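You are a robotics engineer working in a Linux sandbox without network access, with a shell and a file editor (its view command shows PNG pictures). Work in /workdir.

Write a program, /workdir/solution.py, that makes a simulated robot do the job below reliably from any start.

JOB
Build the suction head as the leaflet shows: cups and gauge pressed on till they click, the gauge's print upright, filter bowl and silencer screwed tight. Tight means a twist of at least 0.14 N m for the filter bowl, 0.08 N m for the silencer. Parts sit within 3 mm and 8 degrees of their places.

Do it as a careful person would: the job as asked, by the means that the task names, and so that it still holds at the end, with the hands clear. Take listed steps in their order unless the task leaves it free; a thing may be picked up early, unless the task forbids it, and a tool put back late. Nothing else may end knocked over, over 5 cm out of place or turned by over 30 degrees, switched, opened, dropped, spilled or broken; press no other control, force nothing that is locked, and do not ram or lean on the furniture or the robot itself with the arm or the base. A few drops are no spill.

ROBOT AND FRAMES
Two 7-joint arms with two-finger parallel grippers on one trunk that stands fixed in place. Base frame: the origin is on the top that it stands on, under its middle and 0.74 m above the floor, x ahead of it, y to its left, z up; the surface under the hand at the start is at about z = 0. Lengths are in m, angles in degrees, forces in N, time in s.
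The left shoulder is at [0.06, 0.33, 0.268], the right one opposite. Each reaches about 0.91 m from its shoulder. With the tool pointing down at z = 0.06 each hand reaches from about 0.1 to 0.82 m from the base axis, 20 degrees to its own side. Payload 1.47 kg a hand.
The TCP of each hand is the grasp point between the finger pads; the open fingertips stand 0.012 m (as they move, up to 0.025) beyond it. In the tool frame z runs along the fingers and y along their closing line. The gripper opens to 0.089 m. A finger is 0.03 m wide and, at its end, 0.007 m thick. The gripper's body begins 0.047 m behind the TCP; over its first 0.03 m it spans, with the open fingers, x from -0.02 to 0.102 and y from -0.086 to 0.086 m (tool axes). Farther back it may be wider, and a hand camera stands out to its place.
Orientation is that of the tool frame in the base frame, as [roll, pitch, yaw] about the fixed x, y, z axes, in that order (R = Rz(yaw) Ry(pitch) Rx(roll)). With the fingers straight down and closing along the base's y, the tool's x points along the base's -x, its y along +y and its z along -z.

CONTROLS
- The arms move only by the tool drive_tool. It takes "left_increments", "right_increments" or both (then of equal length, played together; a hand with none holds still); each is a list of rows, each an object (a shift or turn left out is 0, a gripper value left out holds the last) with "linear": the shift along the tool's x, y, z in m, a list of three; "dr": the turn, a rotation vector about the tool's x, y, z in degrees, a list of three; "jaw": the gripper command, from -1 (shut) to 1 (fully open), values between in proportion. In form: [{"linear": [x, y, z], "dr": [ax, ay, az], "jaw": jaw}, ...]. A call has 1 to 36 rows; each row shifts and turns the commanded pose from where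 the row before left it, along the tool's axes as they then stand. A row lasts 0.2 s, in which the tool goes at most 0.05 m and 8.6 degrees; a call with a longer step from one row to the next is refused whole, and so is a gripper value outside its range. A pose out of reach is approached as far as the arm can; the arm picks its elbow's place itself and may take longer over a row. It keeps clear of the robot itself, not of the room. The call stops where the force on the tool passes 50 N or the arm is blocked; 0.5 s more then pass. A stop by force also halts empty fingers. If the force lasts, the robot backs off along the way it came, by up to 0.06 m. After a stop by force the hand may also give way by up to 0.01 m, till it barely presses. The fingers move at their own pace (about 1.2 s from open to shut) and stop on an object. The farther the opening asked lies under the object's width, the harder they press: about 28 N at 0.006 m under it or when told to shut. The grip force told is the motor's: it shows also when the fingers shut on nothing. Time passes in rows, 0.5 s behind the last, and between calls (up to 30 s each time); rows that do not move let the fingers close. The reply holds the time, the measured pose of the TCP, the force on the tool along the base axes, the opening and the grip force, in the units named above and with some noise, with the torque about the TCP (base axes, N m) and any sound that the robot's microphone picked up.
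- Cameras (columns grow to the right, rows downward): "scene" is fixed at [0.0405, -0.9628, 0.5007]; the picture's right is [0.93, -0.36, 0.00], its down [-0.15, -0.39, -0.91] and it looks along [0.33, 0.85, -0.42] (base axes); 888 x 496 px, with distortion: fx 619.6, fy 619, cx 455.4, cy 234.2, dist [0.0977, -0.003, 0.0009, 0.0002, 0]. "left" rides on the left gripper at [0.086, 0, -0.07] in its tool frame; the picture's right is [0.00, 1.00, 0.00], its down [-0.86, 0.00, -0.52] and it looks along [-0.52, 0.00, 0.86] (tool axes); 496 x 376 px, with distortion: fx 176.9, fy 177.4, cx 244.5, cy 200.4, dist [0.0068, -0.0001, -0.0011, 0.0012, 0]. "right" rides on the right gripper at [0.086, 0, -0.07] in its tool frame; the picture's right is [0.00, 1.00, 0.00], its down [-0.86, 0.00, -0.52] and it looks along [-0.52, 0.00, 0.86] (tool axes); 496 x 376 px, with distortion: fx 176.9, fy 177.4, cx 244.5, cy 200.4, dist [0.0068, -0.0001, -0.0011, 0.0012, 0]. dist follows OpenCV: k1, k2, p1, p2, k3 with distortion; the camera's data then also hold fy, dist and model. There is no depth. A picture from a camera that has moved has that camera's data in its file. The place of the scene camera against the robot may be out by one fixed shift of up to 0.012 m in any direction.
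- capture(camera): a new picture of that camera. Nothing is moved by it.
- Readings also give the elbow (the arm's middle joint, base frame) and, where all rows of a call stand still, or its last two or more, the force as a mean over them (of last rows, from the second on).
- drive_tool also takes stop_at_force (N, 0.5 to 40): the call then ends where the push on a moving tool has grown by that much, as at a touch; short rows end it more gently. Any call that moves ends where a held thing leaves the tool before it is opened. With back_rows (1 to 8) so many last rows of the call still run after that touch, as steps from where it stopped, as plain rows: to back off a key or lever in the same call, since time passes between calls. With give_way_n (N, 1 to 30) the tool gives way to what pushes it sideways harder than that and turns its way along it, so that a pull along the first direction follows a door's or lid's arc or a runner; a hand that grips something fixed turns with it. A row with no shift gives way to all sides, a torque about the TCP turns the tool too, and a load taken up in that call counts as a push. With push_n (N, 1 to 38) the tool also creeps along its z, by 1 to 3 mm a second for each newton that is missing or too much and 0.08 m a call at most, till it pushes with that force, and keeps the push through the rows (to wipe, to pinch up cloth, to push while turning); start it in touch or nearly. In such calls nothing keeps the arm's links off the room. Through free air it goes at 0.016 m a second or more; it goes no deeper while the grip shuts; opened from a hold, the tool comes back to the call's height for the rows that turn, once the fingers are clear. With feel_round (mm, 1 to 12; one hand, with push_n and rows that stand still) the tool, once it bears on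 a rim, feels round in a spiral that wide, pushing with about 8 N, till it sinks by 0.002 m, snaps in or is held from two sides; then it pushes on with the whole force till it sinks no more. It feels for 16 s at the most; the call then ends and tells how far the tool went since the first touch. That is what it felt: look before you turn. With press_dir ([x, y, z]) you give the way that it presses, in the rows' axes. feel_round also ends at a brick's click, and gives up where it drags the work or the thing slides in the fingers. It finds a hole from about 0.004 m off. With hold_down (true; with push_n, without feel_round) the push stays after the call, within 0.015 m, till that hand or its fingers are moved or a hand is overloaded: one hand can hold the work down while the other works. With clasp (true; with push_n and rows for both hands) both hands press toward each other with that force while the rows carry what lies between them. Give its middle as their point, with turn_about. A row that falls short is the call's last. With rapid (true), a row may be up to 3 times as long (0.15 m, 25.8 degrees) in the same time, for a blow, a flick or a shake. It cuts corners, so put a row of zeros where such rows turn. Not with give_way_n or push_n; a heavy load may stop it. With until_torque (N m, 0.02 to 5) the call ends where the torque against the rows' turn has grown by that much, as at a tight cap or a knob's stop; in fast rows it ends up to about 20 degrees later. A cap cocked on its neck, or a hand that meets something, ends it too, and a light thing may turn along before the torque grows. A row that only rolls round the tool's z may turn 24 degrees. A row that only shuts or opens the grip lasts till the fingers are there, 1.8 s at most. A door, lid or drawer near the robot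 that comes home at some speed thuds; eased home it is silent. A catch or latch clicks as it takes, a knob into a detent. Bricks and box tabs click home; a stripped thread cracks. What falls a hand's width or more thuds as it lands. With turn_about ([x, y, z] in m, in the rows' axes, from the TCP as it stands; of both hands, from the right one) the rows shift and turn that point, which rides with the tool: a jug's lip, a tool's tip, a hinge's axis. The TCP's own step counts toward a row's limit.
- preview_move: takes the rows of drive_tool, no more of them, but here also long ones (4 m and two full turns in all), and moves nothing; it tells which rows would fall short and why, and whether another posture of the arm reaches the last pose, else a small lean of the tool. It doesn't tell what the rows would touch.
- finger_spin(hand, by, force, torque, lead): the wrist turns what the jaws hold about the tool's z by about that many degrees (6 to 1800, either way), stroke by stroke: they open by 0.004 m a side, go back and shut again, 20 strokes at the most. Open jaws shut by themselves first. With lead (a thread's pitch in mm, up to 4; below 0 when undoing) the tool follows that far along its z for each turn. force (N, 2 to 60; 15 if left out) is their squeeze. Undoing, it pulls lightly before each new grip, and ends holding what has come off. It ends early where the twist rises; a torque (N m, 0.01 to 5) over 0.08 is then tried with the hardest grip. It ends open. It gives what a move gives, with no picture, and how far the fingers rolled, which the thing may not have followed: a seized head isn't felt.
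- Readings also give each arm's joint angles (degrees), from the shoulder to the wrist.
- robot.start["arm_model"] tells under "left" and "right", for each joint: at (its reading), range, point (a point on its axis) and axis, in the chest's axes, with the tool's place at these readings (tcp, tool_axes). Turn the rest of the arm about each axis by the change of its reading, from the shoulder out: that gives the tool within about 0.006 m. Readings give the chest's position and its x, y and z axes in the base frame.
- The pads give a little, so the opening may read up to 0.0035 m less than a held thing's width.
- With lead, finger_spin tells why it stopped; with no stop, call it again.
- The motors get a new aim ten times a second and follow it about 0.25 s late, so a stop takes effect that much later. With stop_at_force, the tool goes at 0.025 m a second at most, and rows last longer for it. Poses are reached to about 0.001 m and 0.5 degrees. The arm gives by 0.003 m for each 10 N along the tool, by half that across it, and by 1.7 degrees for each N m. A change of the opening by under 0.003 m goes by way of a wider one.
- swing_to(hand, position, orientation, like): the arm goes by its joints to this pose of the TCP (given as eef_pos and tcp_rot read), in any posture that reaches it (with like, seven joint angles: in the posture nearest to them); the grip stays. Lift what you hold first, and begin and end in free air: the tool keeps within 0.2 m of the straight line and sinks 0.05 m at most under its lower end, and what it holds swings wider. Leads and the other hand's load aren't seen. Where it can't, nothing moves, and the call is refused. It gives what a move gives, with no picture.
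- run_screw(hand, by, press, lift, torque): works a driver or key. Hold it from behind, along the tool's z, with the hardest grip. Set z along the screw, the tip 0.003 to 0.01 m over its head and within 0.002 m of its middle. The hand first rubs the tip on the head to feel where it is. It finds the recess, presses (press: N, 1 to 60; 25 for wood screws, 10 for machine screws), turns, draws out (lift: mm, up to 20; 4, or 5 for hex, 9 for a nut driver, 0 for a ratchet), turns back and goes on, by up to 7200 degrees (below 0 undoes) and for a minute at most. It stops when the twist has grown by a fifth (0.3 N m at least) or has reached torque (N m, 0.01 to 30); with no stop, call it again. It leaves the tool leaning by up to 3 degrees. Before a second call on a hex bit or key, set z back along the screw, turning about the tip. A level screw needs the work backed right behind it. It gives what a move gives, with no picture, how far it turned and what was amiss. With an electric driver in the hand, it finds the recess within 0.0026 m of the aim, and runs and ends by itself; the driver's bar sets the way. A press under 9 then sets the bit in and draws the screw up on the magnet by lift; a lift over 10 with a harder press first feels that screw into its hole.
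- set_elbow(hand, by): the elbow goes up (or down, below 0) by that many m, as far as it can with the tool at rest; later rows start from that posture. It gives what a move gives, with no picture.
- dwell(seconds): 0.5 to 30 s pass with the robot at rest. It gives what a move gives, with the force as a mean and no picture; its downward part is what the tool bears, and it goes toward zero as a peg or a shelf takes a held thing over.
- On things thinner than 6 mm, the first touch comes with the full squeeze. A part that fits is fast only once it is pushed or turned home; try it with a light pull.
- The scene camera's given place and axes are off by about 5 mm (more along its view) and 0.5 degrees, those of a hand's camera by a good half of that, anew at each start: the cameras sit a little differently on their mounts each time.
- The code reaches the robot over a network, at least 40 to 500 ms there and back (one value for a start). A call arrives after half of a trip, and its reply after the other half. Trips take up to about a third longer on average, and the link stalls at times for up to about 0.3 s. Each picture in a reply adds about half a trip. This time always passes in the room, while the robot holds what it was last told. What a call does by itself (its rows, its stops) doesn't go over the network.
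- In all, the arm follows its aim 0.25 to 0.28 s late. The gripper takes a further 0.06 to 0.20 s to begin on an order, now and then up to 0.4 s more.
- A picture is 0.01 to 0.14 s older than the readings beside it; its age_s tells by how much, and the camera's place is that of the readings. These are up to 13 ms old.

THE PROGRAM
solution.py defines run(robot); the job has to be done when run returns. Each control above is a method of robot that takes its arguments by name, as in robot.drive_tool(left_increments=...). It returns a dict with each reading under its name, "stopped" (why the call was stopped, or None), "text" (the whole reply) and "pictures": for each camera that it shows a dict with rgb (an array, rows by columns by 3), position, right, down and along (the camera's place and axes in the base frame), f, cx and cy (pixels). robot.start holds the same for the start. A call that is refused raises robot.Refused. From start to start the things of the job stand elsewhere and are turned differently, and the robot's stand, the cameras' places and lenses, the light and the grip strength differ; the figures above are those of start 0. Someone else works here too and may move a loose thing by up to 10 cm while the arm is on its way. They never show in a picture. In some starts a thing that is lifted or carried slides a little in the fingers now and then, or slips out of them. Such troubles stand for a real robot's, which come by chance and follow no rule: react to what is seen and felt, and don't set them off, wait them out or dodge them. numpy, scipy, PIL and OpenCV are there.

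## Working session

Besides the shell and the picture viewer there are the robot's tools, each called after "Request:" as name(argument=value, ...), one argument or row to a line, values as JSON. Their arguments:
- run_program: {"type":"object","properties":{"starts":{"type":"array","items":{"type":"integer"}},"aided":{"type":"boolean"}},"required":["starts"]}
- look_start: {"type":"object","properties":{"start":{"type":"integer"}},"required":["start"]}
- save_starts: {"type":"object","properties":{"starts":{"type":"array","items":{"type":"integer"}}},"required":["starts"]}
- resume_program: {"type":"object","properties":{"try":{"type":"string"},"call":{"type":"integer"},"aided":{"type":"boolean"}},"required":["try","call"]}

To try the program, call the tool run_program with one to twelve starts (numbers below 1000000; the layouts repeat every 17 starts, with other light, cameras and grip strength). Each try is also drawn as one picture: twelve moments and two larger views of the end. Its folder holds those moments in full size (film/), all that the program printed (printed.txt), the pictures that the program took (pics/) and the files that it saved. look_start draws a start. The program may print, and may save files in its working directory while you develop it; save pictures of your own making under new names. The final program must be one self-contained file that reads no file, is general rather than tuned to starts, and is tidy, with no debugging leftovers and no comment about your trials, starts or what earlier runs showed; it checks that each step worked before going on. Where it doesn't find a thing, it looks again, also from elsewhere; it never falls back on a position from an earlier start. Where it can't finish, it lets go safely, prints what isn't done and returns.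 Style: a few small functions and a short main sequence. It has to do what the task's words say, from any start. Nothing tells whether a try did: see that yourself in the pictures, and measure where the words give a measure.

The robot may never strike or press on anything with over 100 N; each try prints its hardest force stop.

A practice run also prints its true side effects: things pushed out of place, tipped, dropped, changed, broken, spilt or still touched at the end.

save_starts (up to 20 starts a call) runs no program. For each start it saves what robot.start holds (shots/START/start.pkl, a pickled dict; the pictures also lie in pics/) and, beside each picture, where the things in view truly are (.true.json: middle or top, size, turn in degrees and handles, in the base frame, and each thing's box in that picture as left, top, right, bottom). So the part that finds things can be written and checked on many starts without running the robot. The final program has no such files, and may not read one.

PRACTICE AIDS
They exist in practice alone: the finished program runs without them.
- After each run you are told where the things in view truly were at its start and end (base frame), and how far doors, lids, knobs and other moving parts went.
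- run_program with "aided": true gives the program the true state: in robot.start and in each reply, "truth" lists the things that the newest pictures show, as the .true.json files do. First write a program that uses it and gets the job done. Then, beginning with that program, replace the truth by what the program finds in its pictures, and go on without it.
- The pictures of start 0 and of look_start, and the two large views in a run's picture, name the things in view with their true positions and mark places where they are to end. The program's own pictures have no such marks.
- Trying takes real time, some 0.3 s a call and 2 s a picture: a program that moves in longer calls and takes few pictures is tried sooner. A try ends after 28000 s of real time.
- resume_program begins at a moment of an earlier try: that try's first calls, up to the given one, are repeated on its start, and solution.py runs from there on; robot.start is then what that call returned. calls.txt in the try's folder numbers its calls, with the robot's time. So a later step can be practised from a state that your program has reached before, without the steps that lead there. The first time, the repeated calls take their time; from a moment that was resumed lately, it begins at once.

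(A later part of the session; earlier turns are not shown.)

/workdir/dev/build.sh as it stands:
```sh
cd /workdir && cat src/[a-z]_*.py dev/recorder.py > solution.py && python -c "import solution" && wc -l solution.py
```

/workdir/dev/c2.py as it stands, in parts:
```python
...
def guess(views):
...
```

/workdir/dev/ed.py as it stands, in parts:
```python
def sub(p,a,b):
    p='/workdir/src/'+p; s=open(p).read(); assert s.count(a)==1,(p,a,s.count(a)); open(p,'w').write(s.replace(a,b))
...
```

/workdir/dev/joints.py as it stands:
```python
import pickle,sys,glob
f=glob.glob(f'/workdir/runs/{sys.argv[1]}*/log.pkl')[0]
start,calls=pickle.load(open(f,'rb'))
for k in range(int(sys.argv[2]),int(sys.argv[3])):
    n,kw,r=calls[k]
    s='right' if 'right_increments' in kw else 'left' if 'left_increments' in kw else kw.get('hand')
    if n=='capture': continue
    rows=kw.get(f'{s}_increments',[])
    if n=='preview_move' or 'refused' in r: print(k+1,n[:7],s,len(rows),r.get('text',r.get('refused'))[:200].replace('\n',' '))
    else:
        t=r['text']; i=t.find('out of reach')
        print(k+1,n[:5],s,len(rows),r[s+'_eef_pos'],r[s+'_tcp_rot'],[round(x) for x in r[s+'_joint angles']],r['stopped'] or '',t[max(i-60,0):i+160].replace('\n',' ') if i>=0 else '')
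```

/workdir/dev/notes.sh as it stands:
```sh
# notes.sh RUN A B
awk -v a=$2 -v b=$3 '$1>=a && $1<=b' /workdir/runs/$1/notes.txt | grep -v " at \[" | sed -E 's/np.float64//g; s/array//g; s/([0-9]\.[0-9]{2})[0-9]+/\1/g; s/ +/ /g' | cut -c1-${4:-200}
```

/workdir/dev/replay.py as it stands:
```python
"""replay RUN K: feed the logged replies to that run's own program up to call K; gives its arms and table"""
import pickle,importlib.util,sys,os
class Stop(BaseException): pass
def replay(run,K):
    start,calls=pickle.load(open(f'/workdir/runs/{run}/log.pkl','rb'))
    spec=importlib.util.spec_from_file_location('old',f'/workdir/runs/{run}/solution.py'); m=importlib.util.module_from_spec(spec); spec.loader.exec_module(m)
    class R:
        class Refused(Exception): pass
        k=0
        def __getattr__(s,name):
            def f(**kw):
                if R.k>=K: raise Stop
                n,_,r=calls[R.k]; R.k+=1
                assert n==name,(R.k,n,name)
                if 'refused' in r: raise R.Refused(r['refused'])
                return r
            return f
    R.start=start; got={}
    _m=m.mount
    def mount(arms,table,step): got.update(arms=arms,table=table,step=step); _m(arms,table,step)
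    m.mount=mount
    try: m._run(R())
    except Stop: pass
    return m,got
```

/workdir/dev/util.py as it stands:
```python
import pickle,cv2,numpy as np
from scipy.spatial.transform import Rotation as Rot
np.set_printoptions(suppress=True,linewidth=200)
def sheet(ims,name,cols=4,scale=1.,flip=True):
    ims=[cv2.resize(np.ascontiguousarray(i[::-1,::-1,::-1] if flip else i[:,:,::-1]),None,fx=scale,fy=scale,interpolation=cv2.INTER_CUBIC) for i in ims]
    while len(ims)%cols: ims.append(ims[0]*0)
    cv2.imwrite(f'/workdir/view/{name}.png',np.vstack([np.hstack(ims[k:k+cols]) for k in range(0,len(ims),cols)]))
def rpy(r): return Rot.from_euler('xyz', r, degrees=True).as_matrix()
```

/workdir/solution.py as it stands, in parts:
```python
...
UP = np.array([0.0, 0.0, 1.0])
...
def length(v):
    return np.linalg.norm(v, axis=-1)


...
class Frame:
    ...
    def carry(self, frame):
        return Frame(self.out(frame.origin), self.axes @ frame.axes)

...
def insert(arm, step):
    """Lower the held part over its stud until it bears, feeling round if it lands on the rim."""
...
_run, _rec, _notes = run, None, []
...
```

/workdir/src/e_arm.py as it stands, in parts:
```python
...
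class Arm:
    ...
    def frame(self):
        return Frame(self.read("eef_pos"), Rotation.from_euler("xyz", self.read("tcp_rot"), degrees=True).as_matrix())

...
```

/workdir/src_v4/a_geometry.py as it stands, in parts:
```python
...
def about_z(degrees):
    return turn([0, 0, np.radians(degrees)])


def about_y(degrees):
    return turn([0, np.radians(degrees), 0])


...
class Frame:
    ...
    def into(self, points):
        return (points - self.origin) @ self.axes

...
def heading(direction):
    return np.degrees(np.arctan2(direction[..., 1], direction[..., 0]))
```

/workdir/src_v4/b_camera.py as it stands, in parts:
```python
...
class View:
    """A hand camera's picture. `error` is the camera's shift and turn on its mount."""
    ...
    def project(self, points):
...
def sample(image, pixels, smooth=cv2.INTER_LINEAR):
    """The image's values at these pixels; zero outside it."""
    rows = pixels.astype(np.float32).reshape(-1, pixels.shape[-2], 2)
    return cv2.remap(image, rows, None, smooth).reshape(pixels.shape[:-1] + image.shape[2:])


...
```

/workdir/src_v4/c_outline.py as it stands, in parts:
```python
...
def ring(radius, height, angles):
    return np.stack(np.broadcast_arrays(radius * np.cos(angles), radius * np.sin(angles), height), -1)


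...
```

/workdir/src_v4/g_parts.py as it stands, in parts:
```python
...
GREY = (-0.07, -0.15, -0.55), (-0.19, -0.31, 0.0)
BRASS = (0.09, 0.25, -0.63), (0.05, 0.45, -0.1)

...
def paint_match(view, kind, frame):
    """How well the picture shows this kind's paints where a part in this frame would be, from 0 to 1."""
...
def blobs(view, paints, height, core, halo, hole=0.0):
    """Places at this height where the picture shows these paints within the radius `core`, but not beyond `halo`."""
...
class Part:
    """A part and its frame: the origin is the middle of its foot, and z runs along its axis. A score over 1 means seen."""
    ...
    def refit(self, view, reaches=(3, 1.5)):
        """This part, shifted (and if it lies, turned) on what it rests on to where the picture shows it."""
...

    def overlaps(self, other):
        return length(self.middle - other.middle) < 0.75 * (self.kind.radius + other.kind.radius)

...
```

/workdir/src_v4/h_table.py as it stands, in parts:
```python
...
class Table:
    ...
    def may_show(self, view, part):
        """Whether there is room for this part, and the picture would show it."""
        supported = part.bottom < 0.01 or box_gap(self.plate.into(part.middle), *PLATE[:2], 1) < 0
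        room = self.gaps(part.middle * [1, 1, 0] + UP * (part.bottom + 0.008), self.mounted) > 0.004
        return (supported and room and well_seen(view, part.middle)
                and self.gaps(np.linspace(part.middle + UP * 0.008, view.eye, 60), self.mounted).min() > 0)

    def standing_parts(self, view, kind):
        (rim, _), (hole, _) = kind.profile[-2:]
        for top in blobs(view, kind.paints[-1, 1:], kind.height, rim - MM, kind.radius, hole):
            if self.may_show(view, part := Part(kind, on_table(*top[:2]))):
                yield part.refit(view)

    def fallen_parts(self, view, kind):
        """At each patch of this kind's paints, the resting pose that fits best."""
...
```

View /workdir/runs/023_start2011/film.png

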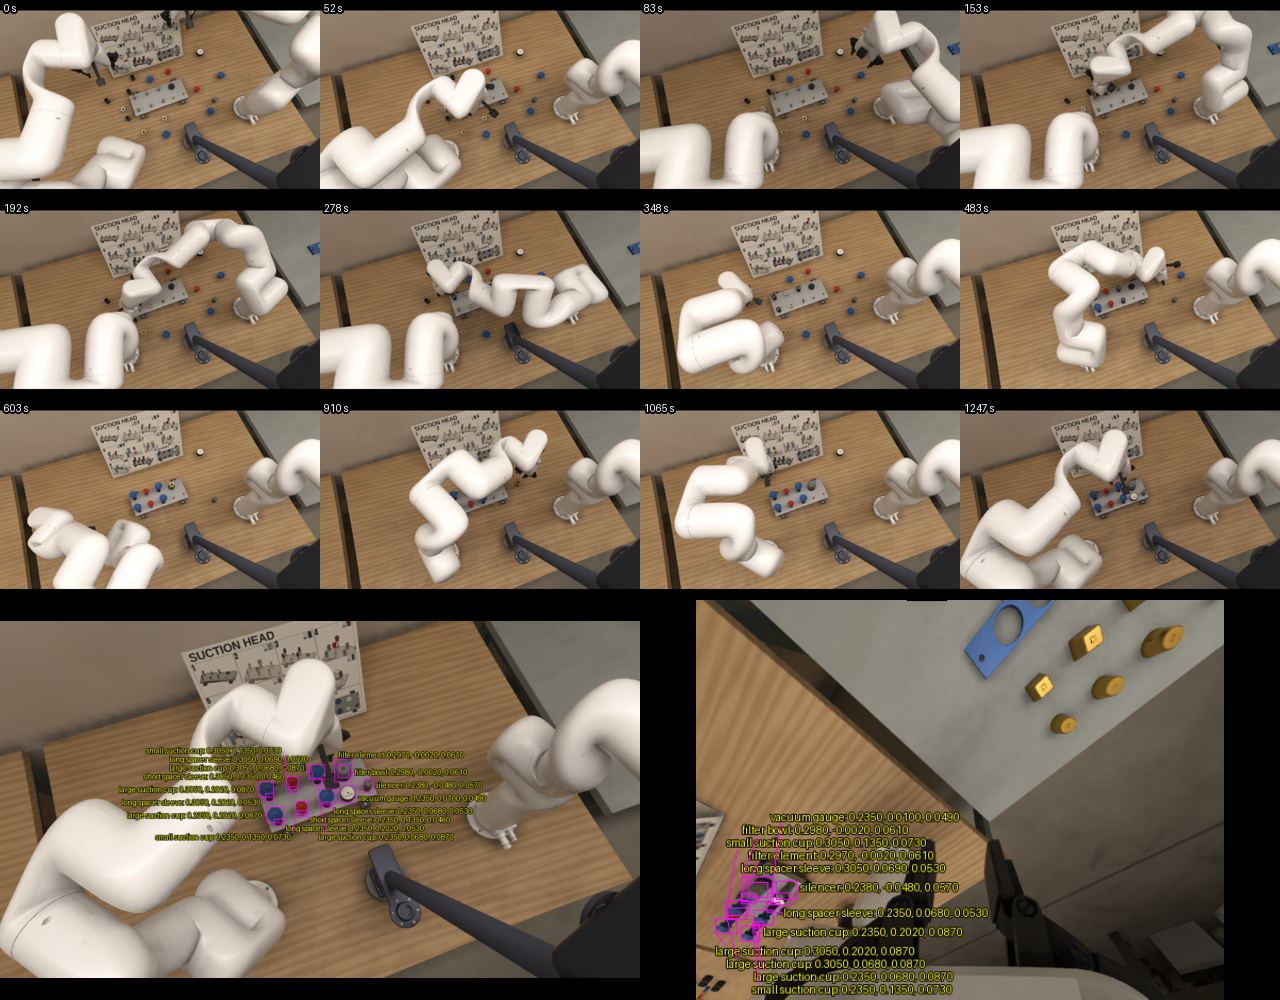

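```bash
cd /workdir && awk '$1>=359 && $1<=545' runs/023_start2011/notes.txt | sed 's/np.float64//g' | cut -c1-190; ls runs/023_start2011/pics | grep png | awk -F_ '$1>=359' | tr '\n' ' '; cat dev/pics.py | head -30
```

```text
359 741s STEP silencer [128.0, -32.0, 34.5]
359 741s plan left [152.16, -191.31, 22.25] [0.0, 0.0, 1.0] 32.7 of [(32.7), (32.7)]
363 749s close silencer [151.55, -191.44, 0.0] [0.0, 0.0, 1.0] score 2.36 shift [-0.606, -0.13, 0.0]
366 754s grasp left [0.163, -0.196, 0.047, 160.025, 27.0] off [0.551, -0.109, -0.492] width 21.5 22.0
366 754s TROUBLE the part can't be mounted as it is held
371 763s TROUBLE the part slipped out of the fingers
373 765s search [(array([ 265.35034582, -194.42353189,   11.        ]), (2.2204460492503128e-16), (1.2098304107686295))]
373 765s plan left [265.35, -194.42, 11.0] [0.999, -0.039, 0.0] 40.1 of [(40.1), (32.7)]
377 771s close silencer [245.77, -194.08, 11.0] [1.0, -0.017, 0.0] score 1.65 shift [2.67, -0.02, 0.0]
380 777s grasp left [0.28, -0.195, 0.032, 179.049, 27.0] off [0.99, 0.426, 0.223] width 21.5 22.0
380 777s TROUBLE the part can't be mounted as it is held
385 793s aside [0.053, 0.114, 0.034, 152.532, -63.3] tilt 0 bottom -1.68
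388 796s plan left [71.67, 104.11, 22.25] [0.0, -0.0, 1.0] 0.0 of [(0.0), (0.0)]
393 812s close silencer [72.25, 101.09, 0.0] [0.0, 0.0, 1.0] score 1.04 shift [0.58, -3.01, 0.0]
396 818s grasp left [0.072, 0.101, 0.048, 227.956, 0.0] off [0.055, -0.591, -0.7] width 22.4 22.0
403 827s at 8.4  [-0.1, 0.1, 1.0]
404 828s at 8.4  [0.2, 0.6, 2.8]
405 845s at 8.1  [-1.4, 2.7, 9.6]
406 847s TROUBLE the part doesn't go over its stud
410 853s aside [0.27, -0.145, 0.047, 233.799, -0.2] tilt 0 bottom -0.052
413 855s plan left [270.36, -144.76, 22.25] [0.0, -0.0, 1.0] 0.0 of [(0.0), (0.0)]
417 868s close silencer [269.75, -144.19, 0.0] [0.0, 0.0, 1.0] score 1.22 shift [-0.611, 0.569, 0.0]
420 874s grasp left [0.27, -0.144, 0.048, 173.898, 0.0] off [0.151, 0.688, 0.3] width 22.5 22.0
425 880s at 8.5  [0.3, -0.4, 0.3]
426 882s at 8.5  [-0.3, 1.1, 2.9]
427 898s at 8.3  [1.2, 2.7, 8.9]
428 900s TROUBLE the part doesn't go over its stud
432 907s aside [0.27, -0.145, 0.048, 113.799, -0.3] tilt 0 bottom 0.142
435 910s plan left [269.75, -145.19, 22.25] [0.0, -0.0, 1.0] 0.0 of [(0.0), (0.0)]
439 920s close silencer [269.57, -144.85, 0.0] [0.0, 0.0, 1.0] score 1.2 shift [-0.174, 0.335, 0.0]
442 926s grasp left [0.27, -0.145, 0.048, 53.816, 0.0] off [-0.572, 0.054, -0.7] width 21.4 22.0
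447 931s at 8.5  [0.2, 0.1, 0.2]
448 933s at 8.5  [-0.1, 1.1, 4.0]
449 950s at 8.4  [-2.1, 2.4, 8.8]
450 951s TROUBLE the part doesn't go over its stud
454 958s aside [0.269, -0.144, 0.047, -5.9, -0.0] tilt 0 bottom 0.056
457 961s plan left [268.95, -144.28, 22.25] [0.0, -0.0, 1.0] 5.9 of [(5.9), (0.0)]
461 972s close silencer [268.76, -144.78, 0.0] [0.0, 0.0, 1.0] score 1.2 shift [-0.193, -0.493, 0.0]
464 980s grasp left [0.269, -0.145, 0.048, -51.223, 0.0] off [0.44, -0.225, 0.0] width 21.7 22.0
465 981s HEARD thud
467 982s STOPPED stopped in row 3 (left hand): the held thing left the tool; the commanded pose is now the measured one False
468 984s TROUBLE the part slipped out of the fingers
469 984s search [(array([ 284.99199247, -117.918045  ,   11.        ]), (2.2204460492503128e-16), (2.099911694407801))]
469 984s plan left [284.99, -117.92, 11.0] [-0.529, -0.849, 0.0] 78.0 of [(78.0), (76.5)]
473 994s close silencer [296.67, -98.47, 11.0] [-0.521, -0.853, 0.0] score 2.8 shift [0.079, 0.462, 0.0]
476 1000s grasp left [0.281, -0.124, 0.032, 58.572, -30.0] off [-0.775, 0.435, 0.657] width 21.7 22.0
476 1000s TROUBLE the part can't be mounted as it is held
480 1013s aside [0.375, 0.296, 0.033, 115.4, -30.4] tilt 90 bottom -0.151
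483 1015s plan left [374.39, 299.67, 22.25] [0.0, 0.0, 1.0] 0.3 of [(0.3), (14.6)]
487 1028s close silencer [373.4, 302.79, 0.0] [0.0, 0.0, 1.0] score 0.908 shift [-0.99, 3.12, 0.0]
487 1028s TROUBLE the part isn't as it was seen before
487 1028s plan left [373.98, 300.34, 11.0] [0.417, -0.909, 0.0] 32.8 of [(32.8), (32.7)]
492 1036s close silencer [362.3, 324.88, 11.0] [0.428, -0.904, 0.0] score 2.26 shift [-2.15, 4.44, 0.0]
495 1041s grasp left [0.377, 0.294, 0.032, 115.371, 27.0] off [-0.42, 0.304, 0.023] width 21.7 22.0
495 1041s TROUBLE the part can't be mounted as it is held
498 1048s STOPPED stopped in row 15 (left hand): the held thing left the tool; the commanded pose is now the measured one False
498 1048s HEARD thud
499 1049s TROUBLE the part slipped out of the fingers
500 1049s search []
503 1052s search [(array([309.96803387, 156.18396258,  45.5       ]), (2.220446049250313e-16), (1.0532607922415713)), (array([453.55136932, 199.70097889,  11.        ]), (2.2204460492503128e
503 1052s plan left [433.29, 200.74, 22.25] [0.0, 0.0, 1.0] 13.8 of [(13.8), (10.1)]
507 1062s close silencer [433.68, 200.8, 0.0] [0.0, 0.0, 1.0] score 2.55 shift [0.39, 0.064, 0.0]
510 1068s grasp left [0.434, 0.201, 0.048, -4.1, 0.0] off [-0.28, -0.101, 0.1] width 22.0 22.0
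516 1076s at 4.0  [0.8, -0.2, 0.6]
516 1076s at 4.0  [0.8, -0.2, 0.6]
516 1076s at 4.0  [0.8, -0.2, 0.6]
521 1141s spun 920.0 None None [-0.7, 0.0, -3.2]
538 1165s LOOSE [0.0, 0.0, 0.0, 0.02, 0.01, 0.01, 0.01, -0.03, 0.01, 0.0, -0.01, 0.0, -0.01, -0.01, 0.01]
539 1196s spun 1029.0 the twist at the wrist rose to the torque asked for None [-0.7, 0.5, -4.3]
543 1201s TIGHT [0.19, 0.38]
545 1204s STEP gauge [70.0, -35.0, 34.5]
545 1204s plan left [443.05, -235.74, 15.1] [0.0, 0.0, 1.0] 17.3 of [(17.3), (8.2)]
365_left.png 375_left.png 380_left.png 405_left.png 415_left.png 419_left.png 431_left.png 436_left.png 457_left.png 462_left.png 481_left.png 485_left.png 504_left.png 508_left.png 516_left.png 520_left.png 531_left.png 535_left.png 540_left.png 548_left.png 551_left.png 555_left.png 600_left.png 609_left.png 613_left.png 618_left.png 621_left.png # pics.py RUN scale call[:r0:r1:c0:c1] ...
from util import *
import sys
s,calls=pickle.load(open(f'/workdir/runs/{sys.argv[1]}/log.pkl','rb'))
ims=[]
for a in sys.argv[3:]:
    a=list(map(int,a.split(':'))); n,kw,r=calls[a[0]-1]
    im=r['pictures'][kw['camera']]['rgb']
    ims.append(im[a[1]:a[2],a[3]:a[4]] if len(a)>1 else im)
sheet(ims,'p',min(len(ims),3),float(sys.argv[2]))
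```

```bash
cd /workdir && awk '$1>=252 && $1<=292' runs/023_start2012/notes.txt | sed 's/np.float64//g' | cut -c1-190;  python dev/joints.py 023_start2012 258 272 | cut -c1-230; echo; awk '$1>=203 && $1<=247' runs/023_start2015/notes.txt | sed 's/np.float64//g' | cut -c1-190;  python dev/joints.py 023_start2015 212 226 | cut -c1-230; echo;  awk '$1>=398' runs/023_start2009/notes.txt | sed 's/np.float64//g' | cut -c1-190
```

```text
252 467s STEP large cup [-122.0, -35.0, 72.0]
252 467s plan right [184.62, -108.08, 14.85] [0.0, 0.0, 1.0] 0.0 of [(0.0), (0.0)]
256 479s close large cup [184.56, -107.52, 0.0] [0.0, 0.0, 1.0] score 3.24 shift [-0.068, 0.565, 0.0]
260 484s grasp right [0.185, -0.108, 0.03, 360.683, 0.0] off [0.54, -2.18, -0.5] width 37.4 38.0
265 490s at 8.3  [-0.7, -1.5, 0.5]
266 492s at 8.2  [-1.1, -1.7, 4.4]
267 497s at -0.802  [-0.3, -0.3, 1.3]
269 500s TROUBLE the part doesn't click home
273 509s aside [0.123, -0.068, 0.029, 256.9, 0.2] tilt 0 bottom -0.868
276 511s plan right [120.89, -67.7, 14.85] [0.0, 0.0, 1.0] 0.0 of [(0.0), (0.0)]
280 523s close large cup [120.26, -67.87, 0.0] [0.0, 0.0, 1.0] score 3.48 shift [-0.627, -0.169, 0.0]
285 530s grasp right [0.12, -0.068, 0.03, 136.932, 0.0] off [-2.26, -0.93, 0.8] width 37.0 38.0
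290 536s at 7.18  [0.1, -0.7, -0.9]
291 538s at 2.08  [-0.5, 0.3, 0.0]
291 538s at 2.08  [-0.5, 0.3, 0.0]
259 drive right 1 [0.1848, -0.1094, 0.0292] [179.8, 0.1, -179.6] [56, -15, 6, 173, 4, 22, -123]  
260 drive right 1 [0.1851, -0.1097, 0.0295] [179.8, 0.1, -179.6] [56, -15, 6, 173, 4, 22, -123]  
261 drive right 4 [0.1864, -0.1109, 0.1737] [-179.9, -0.2, -179.6] [56, -43, 4, 162, 3, 61, -123]  
262 preview right 11 every row is in reach
263 drive right 9 [0.2354, 0.0569, 0.1278] [179.8, 0.3, 170.3] [54, 0, 12, 135, 0, 45, -104]  
264 drive right 1 [0.2355, 0.0515, 0.1149] [-180.0, -0.4, 170.3] [54, 0, 12, 137, 0, 43, -105]  
265 drive right 4 [0.2355, 0.0496, 0.1098] [-179.9, -0.4, 170.3] [54, 1, 12, 137, 0, 42, -105] stopped in row 3 (right hand): the force on the tool changed by as much as was asked; the commanded pose now lies on the row's line, as
266 drive right 5 [0.2358, 0.0501, 0.1097] [-180.0, -0.3, 170.3] [54, 1, 12, 137, 0, 42, -105]  
267 drive right 5 [0.2369, 0.0534, 0.1007] [179.8, -0.4, 170.3] [53, 2, 12, 137, 0, 40, -105] stopped in row 5 (right hand): it sank and bears again, or is held from two sides; the commanded pose is now the measured one 
268 drive right 5 [0.2375, 0.0537, 0.1004] [179.8, -0.3, 170.4] [53, 3, 12, 137, 0, 40, -105]  
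269 drive right 4 [0.2367, 0.0536, 0.1028] [179.9, -0.3, 170.3] [53, 2, 12, 137, 0, 41, -105]  
270 drive right 3 [0.2345, 0.0508, 0.1775] [179.8, -0.4, 170.4] [53, -6, 12, 132, 2, 54, -107]  
271 preview right 22 every row is in reach
272 drive right 22 [0.1237, -0.0681, 0.0467] [-179.9, 0.3, 76.9] [49, -18, 33, 168, 21, 29, -15]  

203 354s STEP large cup [-122.0, 35.0, 72.0]
203 354s plan left [168.07, 105.5, 14.85] [0.0, 0.0, 1.0] 0.0 of [(0.0), (5.4)]
207 363s close large cup [169.04, 105.32, 0.0] [0.0, 0.0, 1.0] score 2.87 shift [0.964, -0.175, 0.0]
212 369s grasp left [0.169, 0.105, 0.03, 175.706, 0.0] off [3.26, 0.28, 1.8] width 37.6 38.0
220 379s at 8.59  [-0.4, 0.3, 0.2]
221 381s at 8.49  [-1.0, -0.1, 2.5]
222 388s at -0.085  [0.6, -0.1, 1.3]
224 391s TROUBLE the part doesn't click home
228 398s aside [0.193, 0.082, 0.032, 238.3, 0.2] tilt 0 bottom 0.041
231 400s plan left [189.44, 79.64, 14.85] [0.0, 0.0, 1.0] 0.0 of [(0.0), (5.4)]
235 412s close large cup [189.49, 79.49, 0.0] [0.0, 0.0, 1.0] score 3.87 shift [0.051, -0.149, 0.0]
239 418s grasp left [0.189, 0.079, 0.03, 117.34, 0.0] off [0.011, 0.705, -0.3] width 37.3 38.0
245 426s at -0.102 snap [2.3, -2.0, -0.8]
245 426s at -0.102 snap [2.3, -2.0, -0.8]
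245 426s at -0.102 snap [2.3, -2.0, -0.8]
247 428s STEP large cup [-122.0, -35.0, 72.0]
247 428s plan left [106.52, -146.31, 14.85] [0.0, 0.0, 1.0] 32.1 of [(32.1), (32.1)]
213 drive left 4 [0.1703, 0.1061, 0.1748] [-180.0, 0.1, -4.1] [39, -47, 24, 161, 19, 65, 43]  
214 preview left 20 every row is in reach
215 drive left 17 [0.4031, 0.252, 0.1305] [179.8, -0.3, 92.2] [-10, -15, 23, 149, 8, 45, 99]  
216 drive left 1 [0.4056, 0.2556, 0.1166] [-179.8, -0.1, 92.1] [-10, -13, 23, 150, 7, 43, 99]  
217 drive left 1 [0.4038, 0.2561, 0.1169] [179.9, 0.4, 92.6] [-10, -14, 22, 150, 8, 42, 98]  
218 drive left 1 [0.4058, 0.2555, 0.1164] [-179.9, -0.1, 92.1] [-10, -13, 23, 150, 7, 43, 99]  
219 drive left 1 [0.4038, 0.2569, 0.1167] [-179.9, -0.1, 92.1] [-10, -13, 23, 150, 8, 43, 98]  
220 drive left 4 [0.4036, 0.2567, 0.1124] [-179.8, -0.1, 92.1] [-10, -13, 23, 150, 7, 42, 99] stopped in row 3 (left hand): the force on the tool changed by as much as was asked; the commanded pose now lies on the row's line, as f
221 drive left 5 [0.4041, 0.2566, 0.1123] [-179.9, -0.1, 92.1] [-10, -13, 23, 150, 7, 42, 99]  
222 drive left 5 [0.4047, 0.2567, 0.1037] [179.6, 0.3, 92.3] [-10, -12, 23, 151, 7, 39, 99] stopped in row 5 (left hand): it sank and bears again, or is held from two sides; the commanded pose is now the measured one 
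223 drive left 5 [0.4053, 0.2565, 0.1033] [179.6, 0.3, 92.2] [-10, -11, 23, 151, 7, 39, 99]  
224 drive left 4 [0.4049, 0.2563, 0.1069] [179.7, 0.3, 92.3] [-10, -12, 23, 151, 7, 40, 99]  
225 drive left 3 [0.4068, 0.2561, 0.1838] [179.6, 0.3, 92.3] [-10, -21, 20, 144, 9, 55, 97]  
226 preview left 13 every row is in reach

398 837s STEP gauge [70.0, -35.0, 34.5]
398 837s plan right [471.74, -271.25, 15.1] [0.0, 0.0, 1.0] 8.9 of [(32.7), (8.9)]
405 855s close gauge [472.33, -270.99, 0.0] [0.0, 0.0, 1.0] score 3.15 shift [0.589, 0.267, 0.0]
408 860s TROUBLE the fingers met something
410 862s search [(array([ 472.54863732, -270.98600283,   15.1       ]), (1.0), (2.3720666112952147))]
410 862s plan right [472.55, -270.99, 15.1] [0.0, 0.0, 1.0] 8.8 of [(32.8), (8.8)]
414 876s close gauge [472.33, -271.12, 0.0] [0.0, 0.0, 1.0] score 2.98 shift [-0.218, -0.13, 0.0]
417 882s grasp right [0.472, -0.271, 0.034, 323.141, 0.0] off [2.77, 0.22, 2.0] width 39.1 39.0
423 892s dial 0.0
424 894s at 8.42  [1.7, -1.7, -1.2]
425 896s at 8.51  [-1.0, -2.8, 4.6]
426 905s at -2.65 snap [8.0, 5.4, -2.5]
427 905s dial -1.0
432 911s inspect [('small cup', (2.18)), ('small cup', (2.41)), ('large cup', (2.74)), ('large cup', (2.7)), ('large cup', (2.76)), ('large cup', (2.88)), ('filter bowl', (0.8)), ('silencer'
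435 919s inspect [('filter bowl', (1.87))]
```

```bash
cd /workdir/dev && python - <<'E'
from replay import *
from util import *
import pickle,numpy as np,cv2
m,g=replay('023_start2011',372)
t=g['table']; arms=g['arms']
start,calls=pickle.load(open('../runs/023_start2011/log.pkl','rb'))
ims=[]
for k,spot in [(373,(.265,-.194,.011)),(377,(.265,-.194,.011)),(388,(.072,.102,.022)),(393,(.072,.102,.022)),(413,(.27,-.145,.022)),(417,(.27,-.145,.022)),(439,(.27,-.145,.022)),(483,(.374,.3,.011)),(487,(.374,.3,.011)),(507,(.434,.2,.022))]:
    n,kw,r=calls[k-1]; assert n=='capture',(k,n)
    v=m.View(r['pictures']['left'],arms[0].camera_error)
    c,rw=v.project(np.array(spot)).astype(int)
    im=np.pad(r['pictures']['left']['rgb'],((50,50),(50,50),(0,0)))[rw+10:rw+90,c+10:c+90]; ims.append(im)
    out=[(p.middle.round(3).tolist(),p.axis.round(2).tolist(),round(p.score,2)) for p in [*t.standing_parts(v,m.SILENCER),*t.fallen_parts(v,m.SILENCER)] if np.linalg.norm(p.middle[:2]-spot[:2])<0.04]
    print(k,c,rw,out)
sheet(ims,'p',5,4)
E
sed -n 1,30p util.py
```

```text
373 245 156 [([0.294, -0.195, 0.022], [0.0, 0.0, 1.0], np.float64(0.49)), ([0.262, -0.197, 0.011], [0.92, -0.39, 0.0], np.float64(0.67)), ([0.265, -0.194, 0.011], [1.0, -0.04, 0.0], np.float64(1.21))]
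377 246 188 [([0.26, -0.196, 0.011], [0.9, -0.44, 0.0], np.float64(0.52)), ([0.268, -0.194, 0.011], [1.0, -0.01, 0.0], np.float64(1.03))]
388 246 225 []
393 246 187 []
413 244 168 []
417 245 186 []
439 246 186 []
483 244 200 [([0.374, 0.3, 0.022], [0.0, 0.0, 1.0], np.float64(1.41)), ([0.374, 0.305, 0.011], [0.27, -0.96, 0.0], np.float64(1.23)), ([0.374, 0.305, 0.011], [0.28, -0.96, 0.0], np.float64(1.16))]
487 245 182 [([0.379, 0.29, 0.022], [0.0, 0.0, 1.0], np.float64(0.67)), ([0.372, 0.305, 0.011], [-0.43, 0.91, 0.0], np.float64(1.08)), ([0.374, 0.3, 0.011], [0.42, -0.91, 0.0], np.float64(1.65))]
507 245 187 [([0.434, 0.201, 0.022], [0.0, 0.0, 1.0], np.float64(1.84)), ([0.45, 0.166, 0.022], [0.0, 0.0, 1.0], np.float64(0.12)), ([0.451, 0.177, 0.022], [0.0, 0.0, 1.0], np.float64(0.23)), ([0.455, 0.223, 0.022], [0.0, 0.0, 1.0], np.float64(0.24)), ([0.445, 0.199, 0.011], [1.0, 0.1, 0.0], np.float64(0.98)), ([0.443, 0.2, 0.011], [1.0, -0.05, 0.0], np.float64(1.09))]
import pickle,cv2,numpy as np
from scipy.spatial.transform import Rotation as Rot
np.set_printoptions(suppress=True,linewidth=200)
def sheet(ims,name,cols=4,scale=1.,flip=True):
    ims=[cv2.resize(np.ascontiguousarray(i[::-1,::-1,::-1] if flip else i[:,:,::-1]),None,fx=scale,fy=scale,interpolation=cv2.INTER_CUBIC) for i in ims]
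    while len(ims)%cols: ims.append(ims[0]*0)
    cv2.imwrite(f'/workdir/view/{name}.png',np.vstack([np.hstack(ims[k:k+cols]) for k in range(0,len(ims),cols)]))
def rpy(r): return Rot.from_euler('xyz', r, degrees=True).as_matrix()
```

View /workdir/view/p.png

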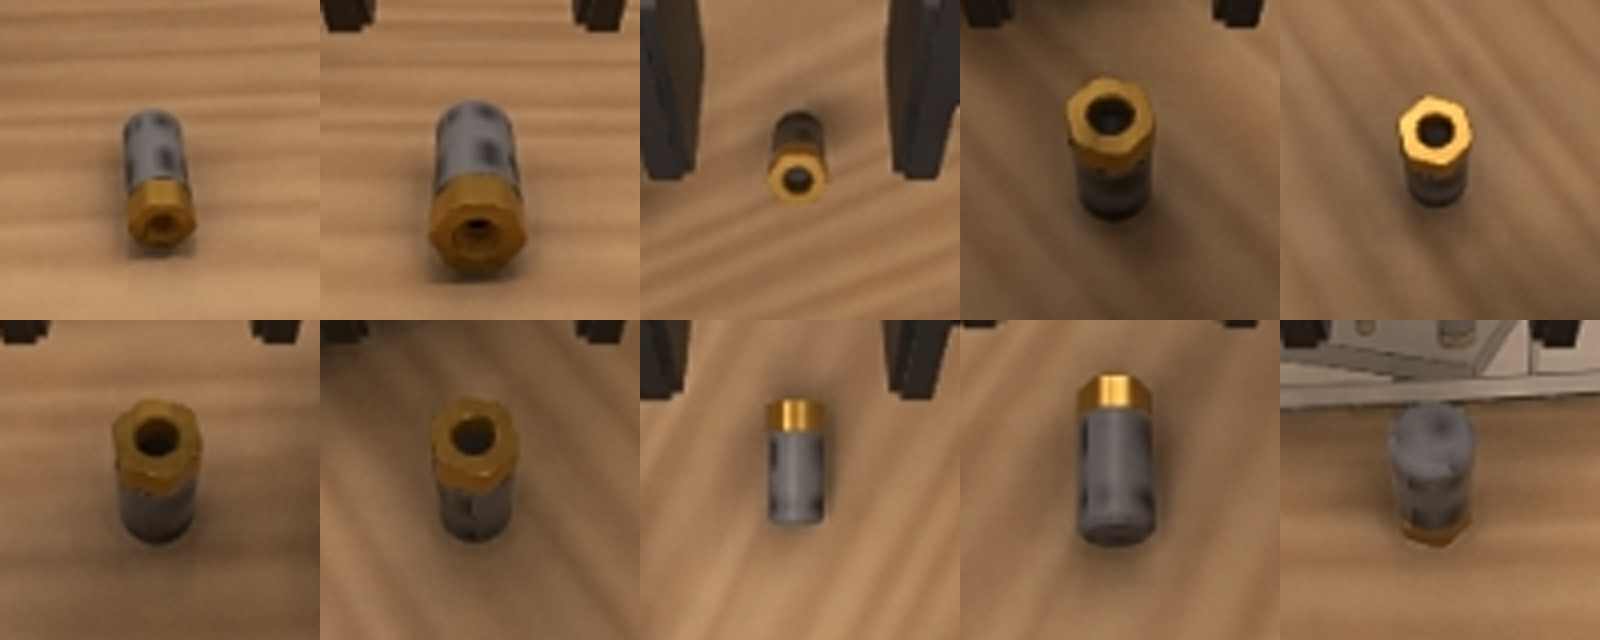

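```bash
cd /workdir/dev && python - <<'E'
from replay import *
from util import *
import pickle,numpy as np,cv2
m,g=replay('023_start2011',372)
t=g['table']; arms=g['arms']
start,calls=pickle.load(open('../runs/023_start2011/log.pkl','rb'))
K=m.SILENCER
def part(mid,axis):
    yaw=m.heading(np.array(axis)); tilt=np.degrees(np.arccos(axis[2])); R=m.about_z(yaw)@m.about_y(tilt)
    return m.Part(K,m.Frame(np.array(mid)-R[:,2]*K.height/2,R))
for k,mid,ax in [(373,(.265,-.194,.011),(-1,0.02,0)),(377,(.268,-.194,.011),(-1,0.02,0)),(388,(.072,.101,.022),(0,0,-1)),(393,(.072,.101,.022),(0,0,-1)),(413,(.27,-.1445,.022),(0,0,-1)),(417,(.27,-.1445,.022),(0,0,-1)),(439,(.27,-.145,.022),(0,0,-1)),(483,(.374,.3,.011),(.42,-.91,0)),(487,(.374,.3,.011),(.42,-.91,0)),(507,(.434,.2,.022),(0,0,1))]:
    n,kw,r=calls[k-1]
    v=m.View(r['pictures']['left'],arms[0].camera_error)
    p=part(mid,ax).refit(v,(4,2,1.25)); q=part(p.middle,-p.axis).refit(v)
    face=m.sample(v.tint,v.project(p.frame.out(m.ring(0.008,0,np.arange(12)*np.pi/6)))).mean(0)
    e=p.frame.into(v.eye); a=np.arctan2(e[1],e[0])+np.linspace(-.8,.8,9)
    flank=m.sample(v.tint,v.project(p.frame.out(m.ring(0.0105,0.0045,a)))).mean(0)
    grey=m.sample(v.tint,v.project(p.frame.out(m.ring(0.011,0.025,a)))).mean(0)
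    paints = np.vstack([K.paints[:, 1], K.paints.mean(1)])
    b=[s.round(3) for s in m.blobs(v,paints,K.radius,K.radius,np.hypot(K.radius,K.height/2)) if np.linalg.norm(s[:2]-mid[:2])<0.04]
    print(k,'true %.2f (paint %.2f) flipped %.2f (%.2f)'%(p.score,m.paint_match(v,K,p.frame),q.score,m.paint_match(v,K,q.frame)),'face',face.round(2),'flank',flank.round(2),'grey',grey.round(2),b, t.may_show(v,p))
E
```

```text
373 true 0.66 (paint 0.37) flipped 1.22 (0.49) face [ 0.07  0.38 -0.55] flank [-0.18 -0.29 -0.33] grey [-0.15 -0.27 -0.36] [array([ 0.262, -0.195,  0.011])] True
377 true 0.85 (paint 0.44) flipped 1.03 (0.42) face [ 0.16  0.68 -0.76] flank [-0.09 -0.11 -0.25] grey [-0.19 -0.3  -0.16] [array([ 0.259, -0.195,  0.011])] True
388 true 1.02 (paint 0.37) flipped 0.22 (0.09) face [ 0.01  0.28 -0.01] flank [ 0.13  0.52 -0.51] grey [-0.03 -0.07 -0.78] [array([0.086, 0.096, 0.011])] False
393 true 1.43 (paint 0.54) flipped 0.42 (0.15) face [0.02 0.38 0.15] flank [ 0.18  0.72 -0.65] grey [-0.07 -0.12 -0.77] [array([0.061, 0.088, 0.011])] True
413 true 0.87 (paint 0.32) flipped 0.31 (0.12) face [-0.05  0.28  0.49] flank [ 0.13  0.69 -0.51] grey [-0.06 -0.12 -0.73] [array([ 0.266, -0.15 ,  0.011])] True
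417 true 2.03 (paint 0.69) flipped 0.61 (0.24) face [ 0.06  0.45 -0.39] flank [ 0.17  0.6  -0.63] grey [-0.07 -0.14 -0.63] [array([ 0.25 , -0.141,  0.011])] True
439 true 2.02 (paint 0.74) flipped 0.58 (0.23) face [ 0.07  0.49 -0.24] flank [ 0.16  0.56 -0.44] grey [-0.07 -0.15 -0.55] [array([ 0.279, -0.127,  0.011])] True
483 true 2.05 (paint 0.79) flipped 1.19 (0.44) face [ 0.07  0.41 -0.3 ] flank [ 0.08  0.58 -0.28] grey [-0.19 -0.3  -0.18] [array([0.372, 0.302, 0.011])] True
487 true 1.64 (paint 0.71) flipped 1.40 (0.61) face [-0.04  0.13 -0.18] flank [ 0.    0.23 -0.05] grey [-0.19 -0.3  -0.12] [array([0.373, 0.302, 0.011])] True
507 true 1.96 (paint 0.84) flipped 0.49 (0.23) face [-0.01 -0.01 -0.52] flank [ 0.12  0.32 -0.61] grey [-0.08 -0.17 -0.45] [array([0.447, 0.201, 0.011])] True
```

```bash
cd /workdir/dev && python - <<'E'
from ed import *
sub('g_parts.py','BRASS = (0.09, 0.25, -0.63), (0.05, 0.45, -0.1)','BRASS = (0.12, 0.45, -0.6), (0.05, 0.42, -0.1)')
sub('g_parts.py','''    def overlaps(self, other):''','''    def best_fit(self, view):
        """The best refit of this part or of the same end for end; if it lies, also from a little along its axis."""
        axes = self.frame.axes
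        flipped = about_z(180) @ axes if self.lying else axes @ about_y(180)
        shifts = np.outer((0, -0.007, 0.007) if self.lying else [0], self.axis * [1, 1, 0])
        guesses = [Part(self.kind, Frame(self.middle + shift, axes).carry(Frame(-UP * self.kind.height / 2)))
                   for axes in ([axes] if self.kind.tube else [axes, flipped]) for shift in shifts]
        return max((guess.refit(view, (4, 2, 1.25)) for guess in guesses), key=lambda part: part.score)

    def overlaps(self, other):''')
E
cd .. && sh dev/build.sh && cat > dev/closelooks.py <<'E'
# collect every close look (view, expected part) of some runs
import sys,glob,pickle,importlib.util,numpy as np
sys.path.insert(0,'/workdir/dev')
from replay import Stop
def collect(run):
    start,calls=pickle.load(open(f'/workdir/runs/{run}/log.pkl','rb'))
    spec=importlib.util.spec_from_file_location('old',f'/workdir/runs/{run}/solution.py'); m=importlib.util.module_from_spec(spec); spec.loader.exec_module(m)
    class R:
        class Refused(Exception): pass
        k=0
        def __getattr__(s,name):
            def f(**kw):
                if R.k>=len(calls): raise Stop
                n,_,r=calls[R.k]; R.k+=1
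                if n!=name: raise Stop
                if 'refused' in r: raise R.Refused(r['refused'])
                return r
            return f
    R.start=start; out=[]
    _t=m.take
    def take(arm,table,part,grasp):
        n,kw,r=calls[R.k+1]
        out.append(dict(run=run,k=R.k+2,picture=r['pictures'][arm.side],error=arm.camera_error.copy(),kind=part.kind.name,origin=part.frame.origin,axes=part.frame.axes))
        _t(arm,table,part,grasp)
    m.take=take
    try: m._run(R())
    except Stop: pass
    return out
if __name__=='__main__':
    for run in sys.argv[1:]:
        o=collect(run); pickle.dump(o,open(f'/workdir/dev/close_{run}.pkl','wb')); print(run,len(o),flush=True)
E
cd dev; (ls ../runs | grep -E '^02[0-3]' | xargs -P2 -n1 python closelooks.py > closelooks.log 2>&1 &) ; sleep 560; cat closelooks.log
```

```text
1271 solution.py
Stopped: no large cup is to be seen. Not mounted: large cup, filter element, filter bowl, silencer, gauge
020_start1 20
Stopped: no filter bowl is to be seen. Not mounted: filter bowl, silencer, gauge
020_start10 22
The suction head is built.
020_start11 30
The suction head is built.
020_start13 27
Stopped: no hand can get at the part. Not mounted: gauge
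020_start15 21
Stopped: no filter bowl is to be seen. Not mounted: filter bowl, silencer, gauge
020_start4 21
The suction head is built.
020_start5 29
```

```bash
cd /workdir/dev; cat > closeeval.py <<'E'
import sys,glob,pickle,numpy as np
sys.path.insert(0,'/workdir'); import solution as m
kinds={s.kind.name:s.kind for s in m.STEPS}
import importlib.util
spec=importlib.util.spec_from_file_location('old','/workdir/runs/023_start2011/solution.py'); o=importlib.util.module_from_spec(spec); spec.loader.exec_module(o)
okinds={s.kind.name:s.kind for s in o.STEPS}
for f in sys.argv[1:]:
    for c in pickle.load(open(f,'rb')):
        if kinds[c['kind']].tube and abs(c['axes'][2,2])>0.9: continue
        v=m.View(c['picture'],c['error']); p=m.Part(kinds[c['kind']],m.Frame(c['origin'],c['axes']))
        old=o.Part(okinds[c['kind']],o.Frame(c['origin'],c['axes'])).refit(v,(4,2,1.25))
        a=p.refit(v,(4,2,1.25)); b=p.best_fit(v)
        ax=p.frame.axes; fl=m.about_z(180)@ax if p.lying else ax@m.about_y(180)
        q=m.Part(p.kind,m.Frame(a.middle,fl).carry(m.Frame(-m.UP*p.kind.height/2))).refit(v,(4,2,1.25))
        print(c['run'],c['k'],c['kind'].replace(' ','_'),'tilt %3.0f'%np.degrees(np.arccos(p.axis[2])),'old %.2f new %.2f flipped %.2f best %.2f'%(old.score,a.score,q.score,b.score),'FLIP' if b.axis@p.axis<0 else '', 'shift %.1f'%(1000*m.length(b.middle-a.middle)),flush=True)
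E
sleep 570; cat closelooks.log | grep ^0
```

```text
020_start1 20
020_start10 22
020_start11 30
020_start13 27
020_start15 21
020_start4 21
020_start5 29
020_start9 27
021_start0 29
021_start1 25
021_start13 31
021_start16 32
021_start2 36
021_start3 33
021_start6 32
021_start7 9
022_start2000 18
022_start2001 20
022_start2002 18
022_start2003 19
```

```bash
sleep 575; grep -c ^0 /workdir/dev/closelooks.log
```

```text
33
```

```bash
cd /workdir/dev; for i in $(seq 57); do pgrep -f closelooks.py >/dev/null || break; sleep 10; done; grep -c ^0 closelooks.log
```

```text
33
```

```bash
cd /workdir/dev; ls close_*.pkl | wc -l; ls close_*.pkl | xargs -P2 -n4 python closeeval.py > closeeval.log 2>&1; wc -l closeeval.log; python - <<'E'
import re,collections,numpy as np
rows=[l.split() for l in open('closeeval.log') if l[0]=='0']
d=collections.defaultdict(list)
for r in rows: d[r[2],int(r[4])].append((float(r[6]),float(r[8]),float(r[10]),float(r[12]),'FLIP' in r,float(r[-1])))
for k in sorted(d):
    a=np.array(d[k]); print(k,len(a),'old min/med %.2f %.2f'%(a[:,0].min(),np.median(a[:,0])),'new %.2f %.2f'%(a[:,1].min(),np.median(a[:,1])),'flipped med/max %.2f %.2f'%(np.median(a[:,2]),a[:,2].max()),'flips',int(a[:,4].sum()),'max shift',a[:,5].max())
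E
grep -E "FLIP" closeeval.log
```

```text
33
469 closeeval.log
  print(c['run'],c['k'],c['kind'].replace(' ','_'),'tilt %3.0f'%np.degrees(np.arccos(p.axis[2])),'old %.2f new %.2f flipped %.2f best %.2f'%(old.score,a.score,q.score,b.score),'FLIP' if b.axis@p.axis<0 else '', 'shift %.1f'%(1000*m.length(b.middle-a.middle)),flush=True)
  print(c['run'],c['k'],c['kind'].replace(' ','_'),'tilt %3.0f'%np.degrees(np.arccos(p.axis[2])),'old %.2f new %.2f flipped %.2f best %.2f'%(old.score,a.score,q.score,b.score),'FLIP' if b.axis@p.axis<0 else '', 'shift %.1f'%(1000*m.length(b.middle-a.middle)),flush=True)
  print(c['run'],c['k'],c['kind'].replace(' ','_'),'tilt %3.0f'%np.degrees(np.arccos(p.axis[2])),'old %.2f new %.2f flipped %.2f best %.2f'%(old.score,a.score,q.score,b.score),'FLIP' if b.axis@p.axis<0 else '', 'shift %.1f'%(1000*m.length(b.middle-a.middle)),flush=True)
  print(c['run'],c['k'],c['kind'].replace(' ','_'),'tilt %3.0f'%np.degrees(np.arccos(p.axis[2])),'old %.2f new %.2f flipped %.2f best %.2f'%(old.score,a.score,q.score,b.score),'FLIP' if b.axis@p.axis<0 else '', 'shift %.1f'%(1000*m.length(b.middle-a.middle)),flush=True)
023_start2011 377 silencer tilt  90 old 1.05 new 1.05 flipped 1.09 best 1.45 FLIP shift 6.4
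023_start2011 393 silencer tilt   0 old 0.44 new 0.42 flipped 1.68 best 1.68 FLIP shift 0.2
023_start2011 417 silencer tilt   0 old 0.62 new 0.61 flipped 2.06 best 2.06 FLIP shift 0.3
023_start2011 439 silencer tilt   0 old 0.60 new 0.59 flipped 2.14 best 2.14 FLIP shift 0.2
023_start2011 461 silencer tilt   0 old 0.60 new 0.59 flipped 2.02 best 2.00 FLIP shift 0.0Traceback (most recent call last):
  File "<stdin>", line 4, in <module>
ValueError: invalid literal for int() with base 10: 'nan'
```

```bash
cd /workdir/dev; grep -v "^0" closeeval.log | sort | uniq -c | cut -c1-200; python - <<'E'
import re,collections,numpy as np
rows=[l.replace('nan','0').split() for l in open('closeeval.log') if l[0]=='0']
d=collections.defaultdict(list)
for r in rows: d[r[2],int(r[4])].append((float(r[6]),float(r[8]),float(r[10]),float(r[12]),'FLIP' in r,float(r[-1])))
for k in sorted(d):
    a=np.array(d[k]); print(k,len(a),'old min/med %.2f %.2f'%(a[:,0].min(),np.median(a[:,0])),'new %.2f %.2f'%(a[:,1].min(),np.median(a[:,1])),'flipped med/max %.2f %.2f'%(np.median(a[:,2]),a[:,2].max()),'max ratio %.2f'%(a[:,2]/np.maximum(a[:,1],.01))[a[:,4]==0].max(),'flips',int(a[:,4].sum()),'max shift',a[:,5].max())
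E
grep -E "tilt +(90|180|71|80)" closeeval.log | awk '$NF>1.5'
```

```text
      4   print(c['run'],c['k'],c['kind'].replace(' ','_'),'tilt %3.0f'%np.degrees(np.arccos(p.axis[2])),'old %.2f new %.2f flipped %.2f best %.2f'%(old.score,a.score,q.score,b.score),'FLIP' if b.axis
      4 /workdir/dev/closeeval.py:15: RuntimeWarning: invalid value encountered in arccos
('filter_bowl', 0) 44 old min/med 1.26 1.82 new 1.26 1.82 flipped med/max 0.71 0.95 max ratio 0.56 flips 0 max shift 0.0
('filter_bowl', 90) 14 old min/med 0.30 1.56 new 0.30 1.56 flipped med/max 0.78 1.19 max ratio 1.63 flips 0 max shift 9.2
('filter_element', 90) 3 old min/med 1.72 1.81 new 1.72 1.81 flipped med/max 1.81 1.89 max ratio 1.01 flips 0 max shift 0.4
('gauge', 0) 42 old min/med 1.62 2.34 new 1.62 2.34 flipped med/max 0.16 0.23 max ratio 0.10 flips 0 max shift 0.0
('gauge', 55) 2 old min/med 1.42 1.77 new 1.41 1.77 flipped med/max 0.26 0.28 max ratio 0.20 flips 0 max shift 0.0
('gauge', 90) 21 old min/med 1.19 1.87 new 1.24 1.87 flipped med/max 0.18 0.24 max ratio 0.19 flips 0 max shift 0.5
('gauge', 180) 4 old min/med 1.47 1.60 new 1.55 1.68 flipped med/max 0.23 0.40 max ratio 0.25 flips 0 max shift 0.0
('large_cup', 0) 157 old min/med 0.89 2.77 new 0.89 2.77 flipped med/max 0.37 0.75 max ratio 0.66 flips 0 max shift 0.0
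('large_cup', 71) 14 old min/med 1.64 2.46 new 1.64 2.46 flipped med/max 0.41 0.93 max ratio 0.42 flips 0 max shift 2.6
('large_cup', 180) 4 old min/med 2.45 2.78 new 2.45 2.78 flipped med/max 0.70 0.97 max ratio 0.34 flips 0 max shift 0.0
('long_sleeve', 90) 7 old min/med 1.69 1.77 new 1.69 1.77 flipped med/max 1.77 1.89 max ratio 1.01 flips 0 max shift 0.0
('short_sleeve', 90) 5 old min/med 0.29 1.84 new 0.29 1.84 flipped med/max 1.83 2.00 max ratio 1.14 flips 0 max shift 0.3
('silencer', 0) 45 old min/med 0.31 1.84 new 0.31 1.82 flipped med/max 0.49 2.14 max ratio 0.58 flips 4 max shift 0.3
('silencer', 90) 11 old min/med 1.05 1.50 new 1.05 1.51 flipped med/max 0.72 1.24 max ratio 0.56 flips 1 max shift 6.4
('small_cup', 0) 78 old min/med 1.51 2.42 new 1.51 2.42 flipped med/max 0.57 0.91 max ratio 0.41 flips 0 max shift 0.0
('small_cup', 80) 10 old min/med 1.60 1.82 new 1.60 1.82 flipped med/max 0.79 0.96 max ratio 0.55 flips 0 max shift 2.5
020_start10 527 filter_bowl tilt  90 old 0.30 new 0.30 flipped 0.49 best 0.45  shift 7.6
021_start13 255 small_cup tilt  80 old 1.92 new 1.92 flipped 0.59 best 2.08  shift 2.5
021_start13 361 large_cup tilt  71 old 1.64 new 1.64 flipped 0.40 best 1.96  shift 2.6
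021_start16 480 filter_bowl tilt  90 old 1.03 new 1.03 flipped 0.43 best 1.54  shift 8.8
021_start16 491 filter_bowl tilt  90 old 0.96 new 0.96 flipped 0.38 best 1.72  shift 9.2
023_start2011 377 silencer tilt  90 old 1.05 new 1.05 flipped 1.09 best 1.45 FLIP shift 6.4
```

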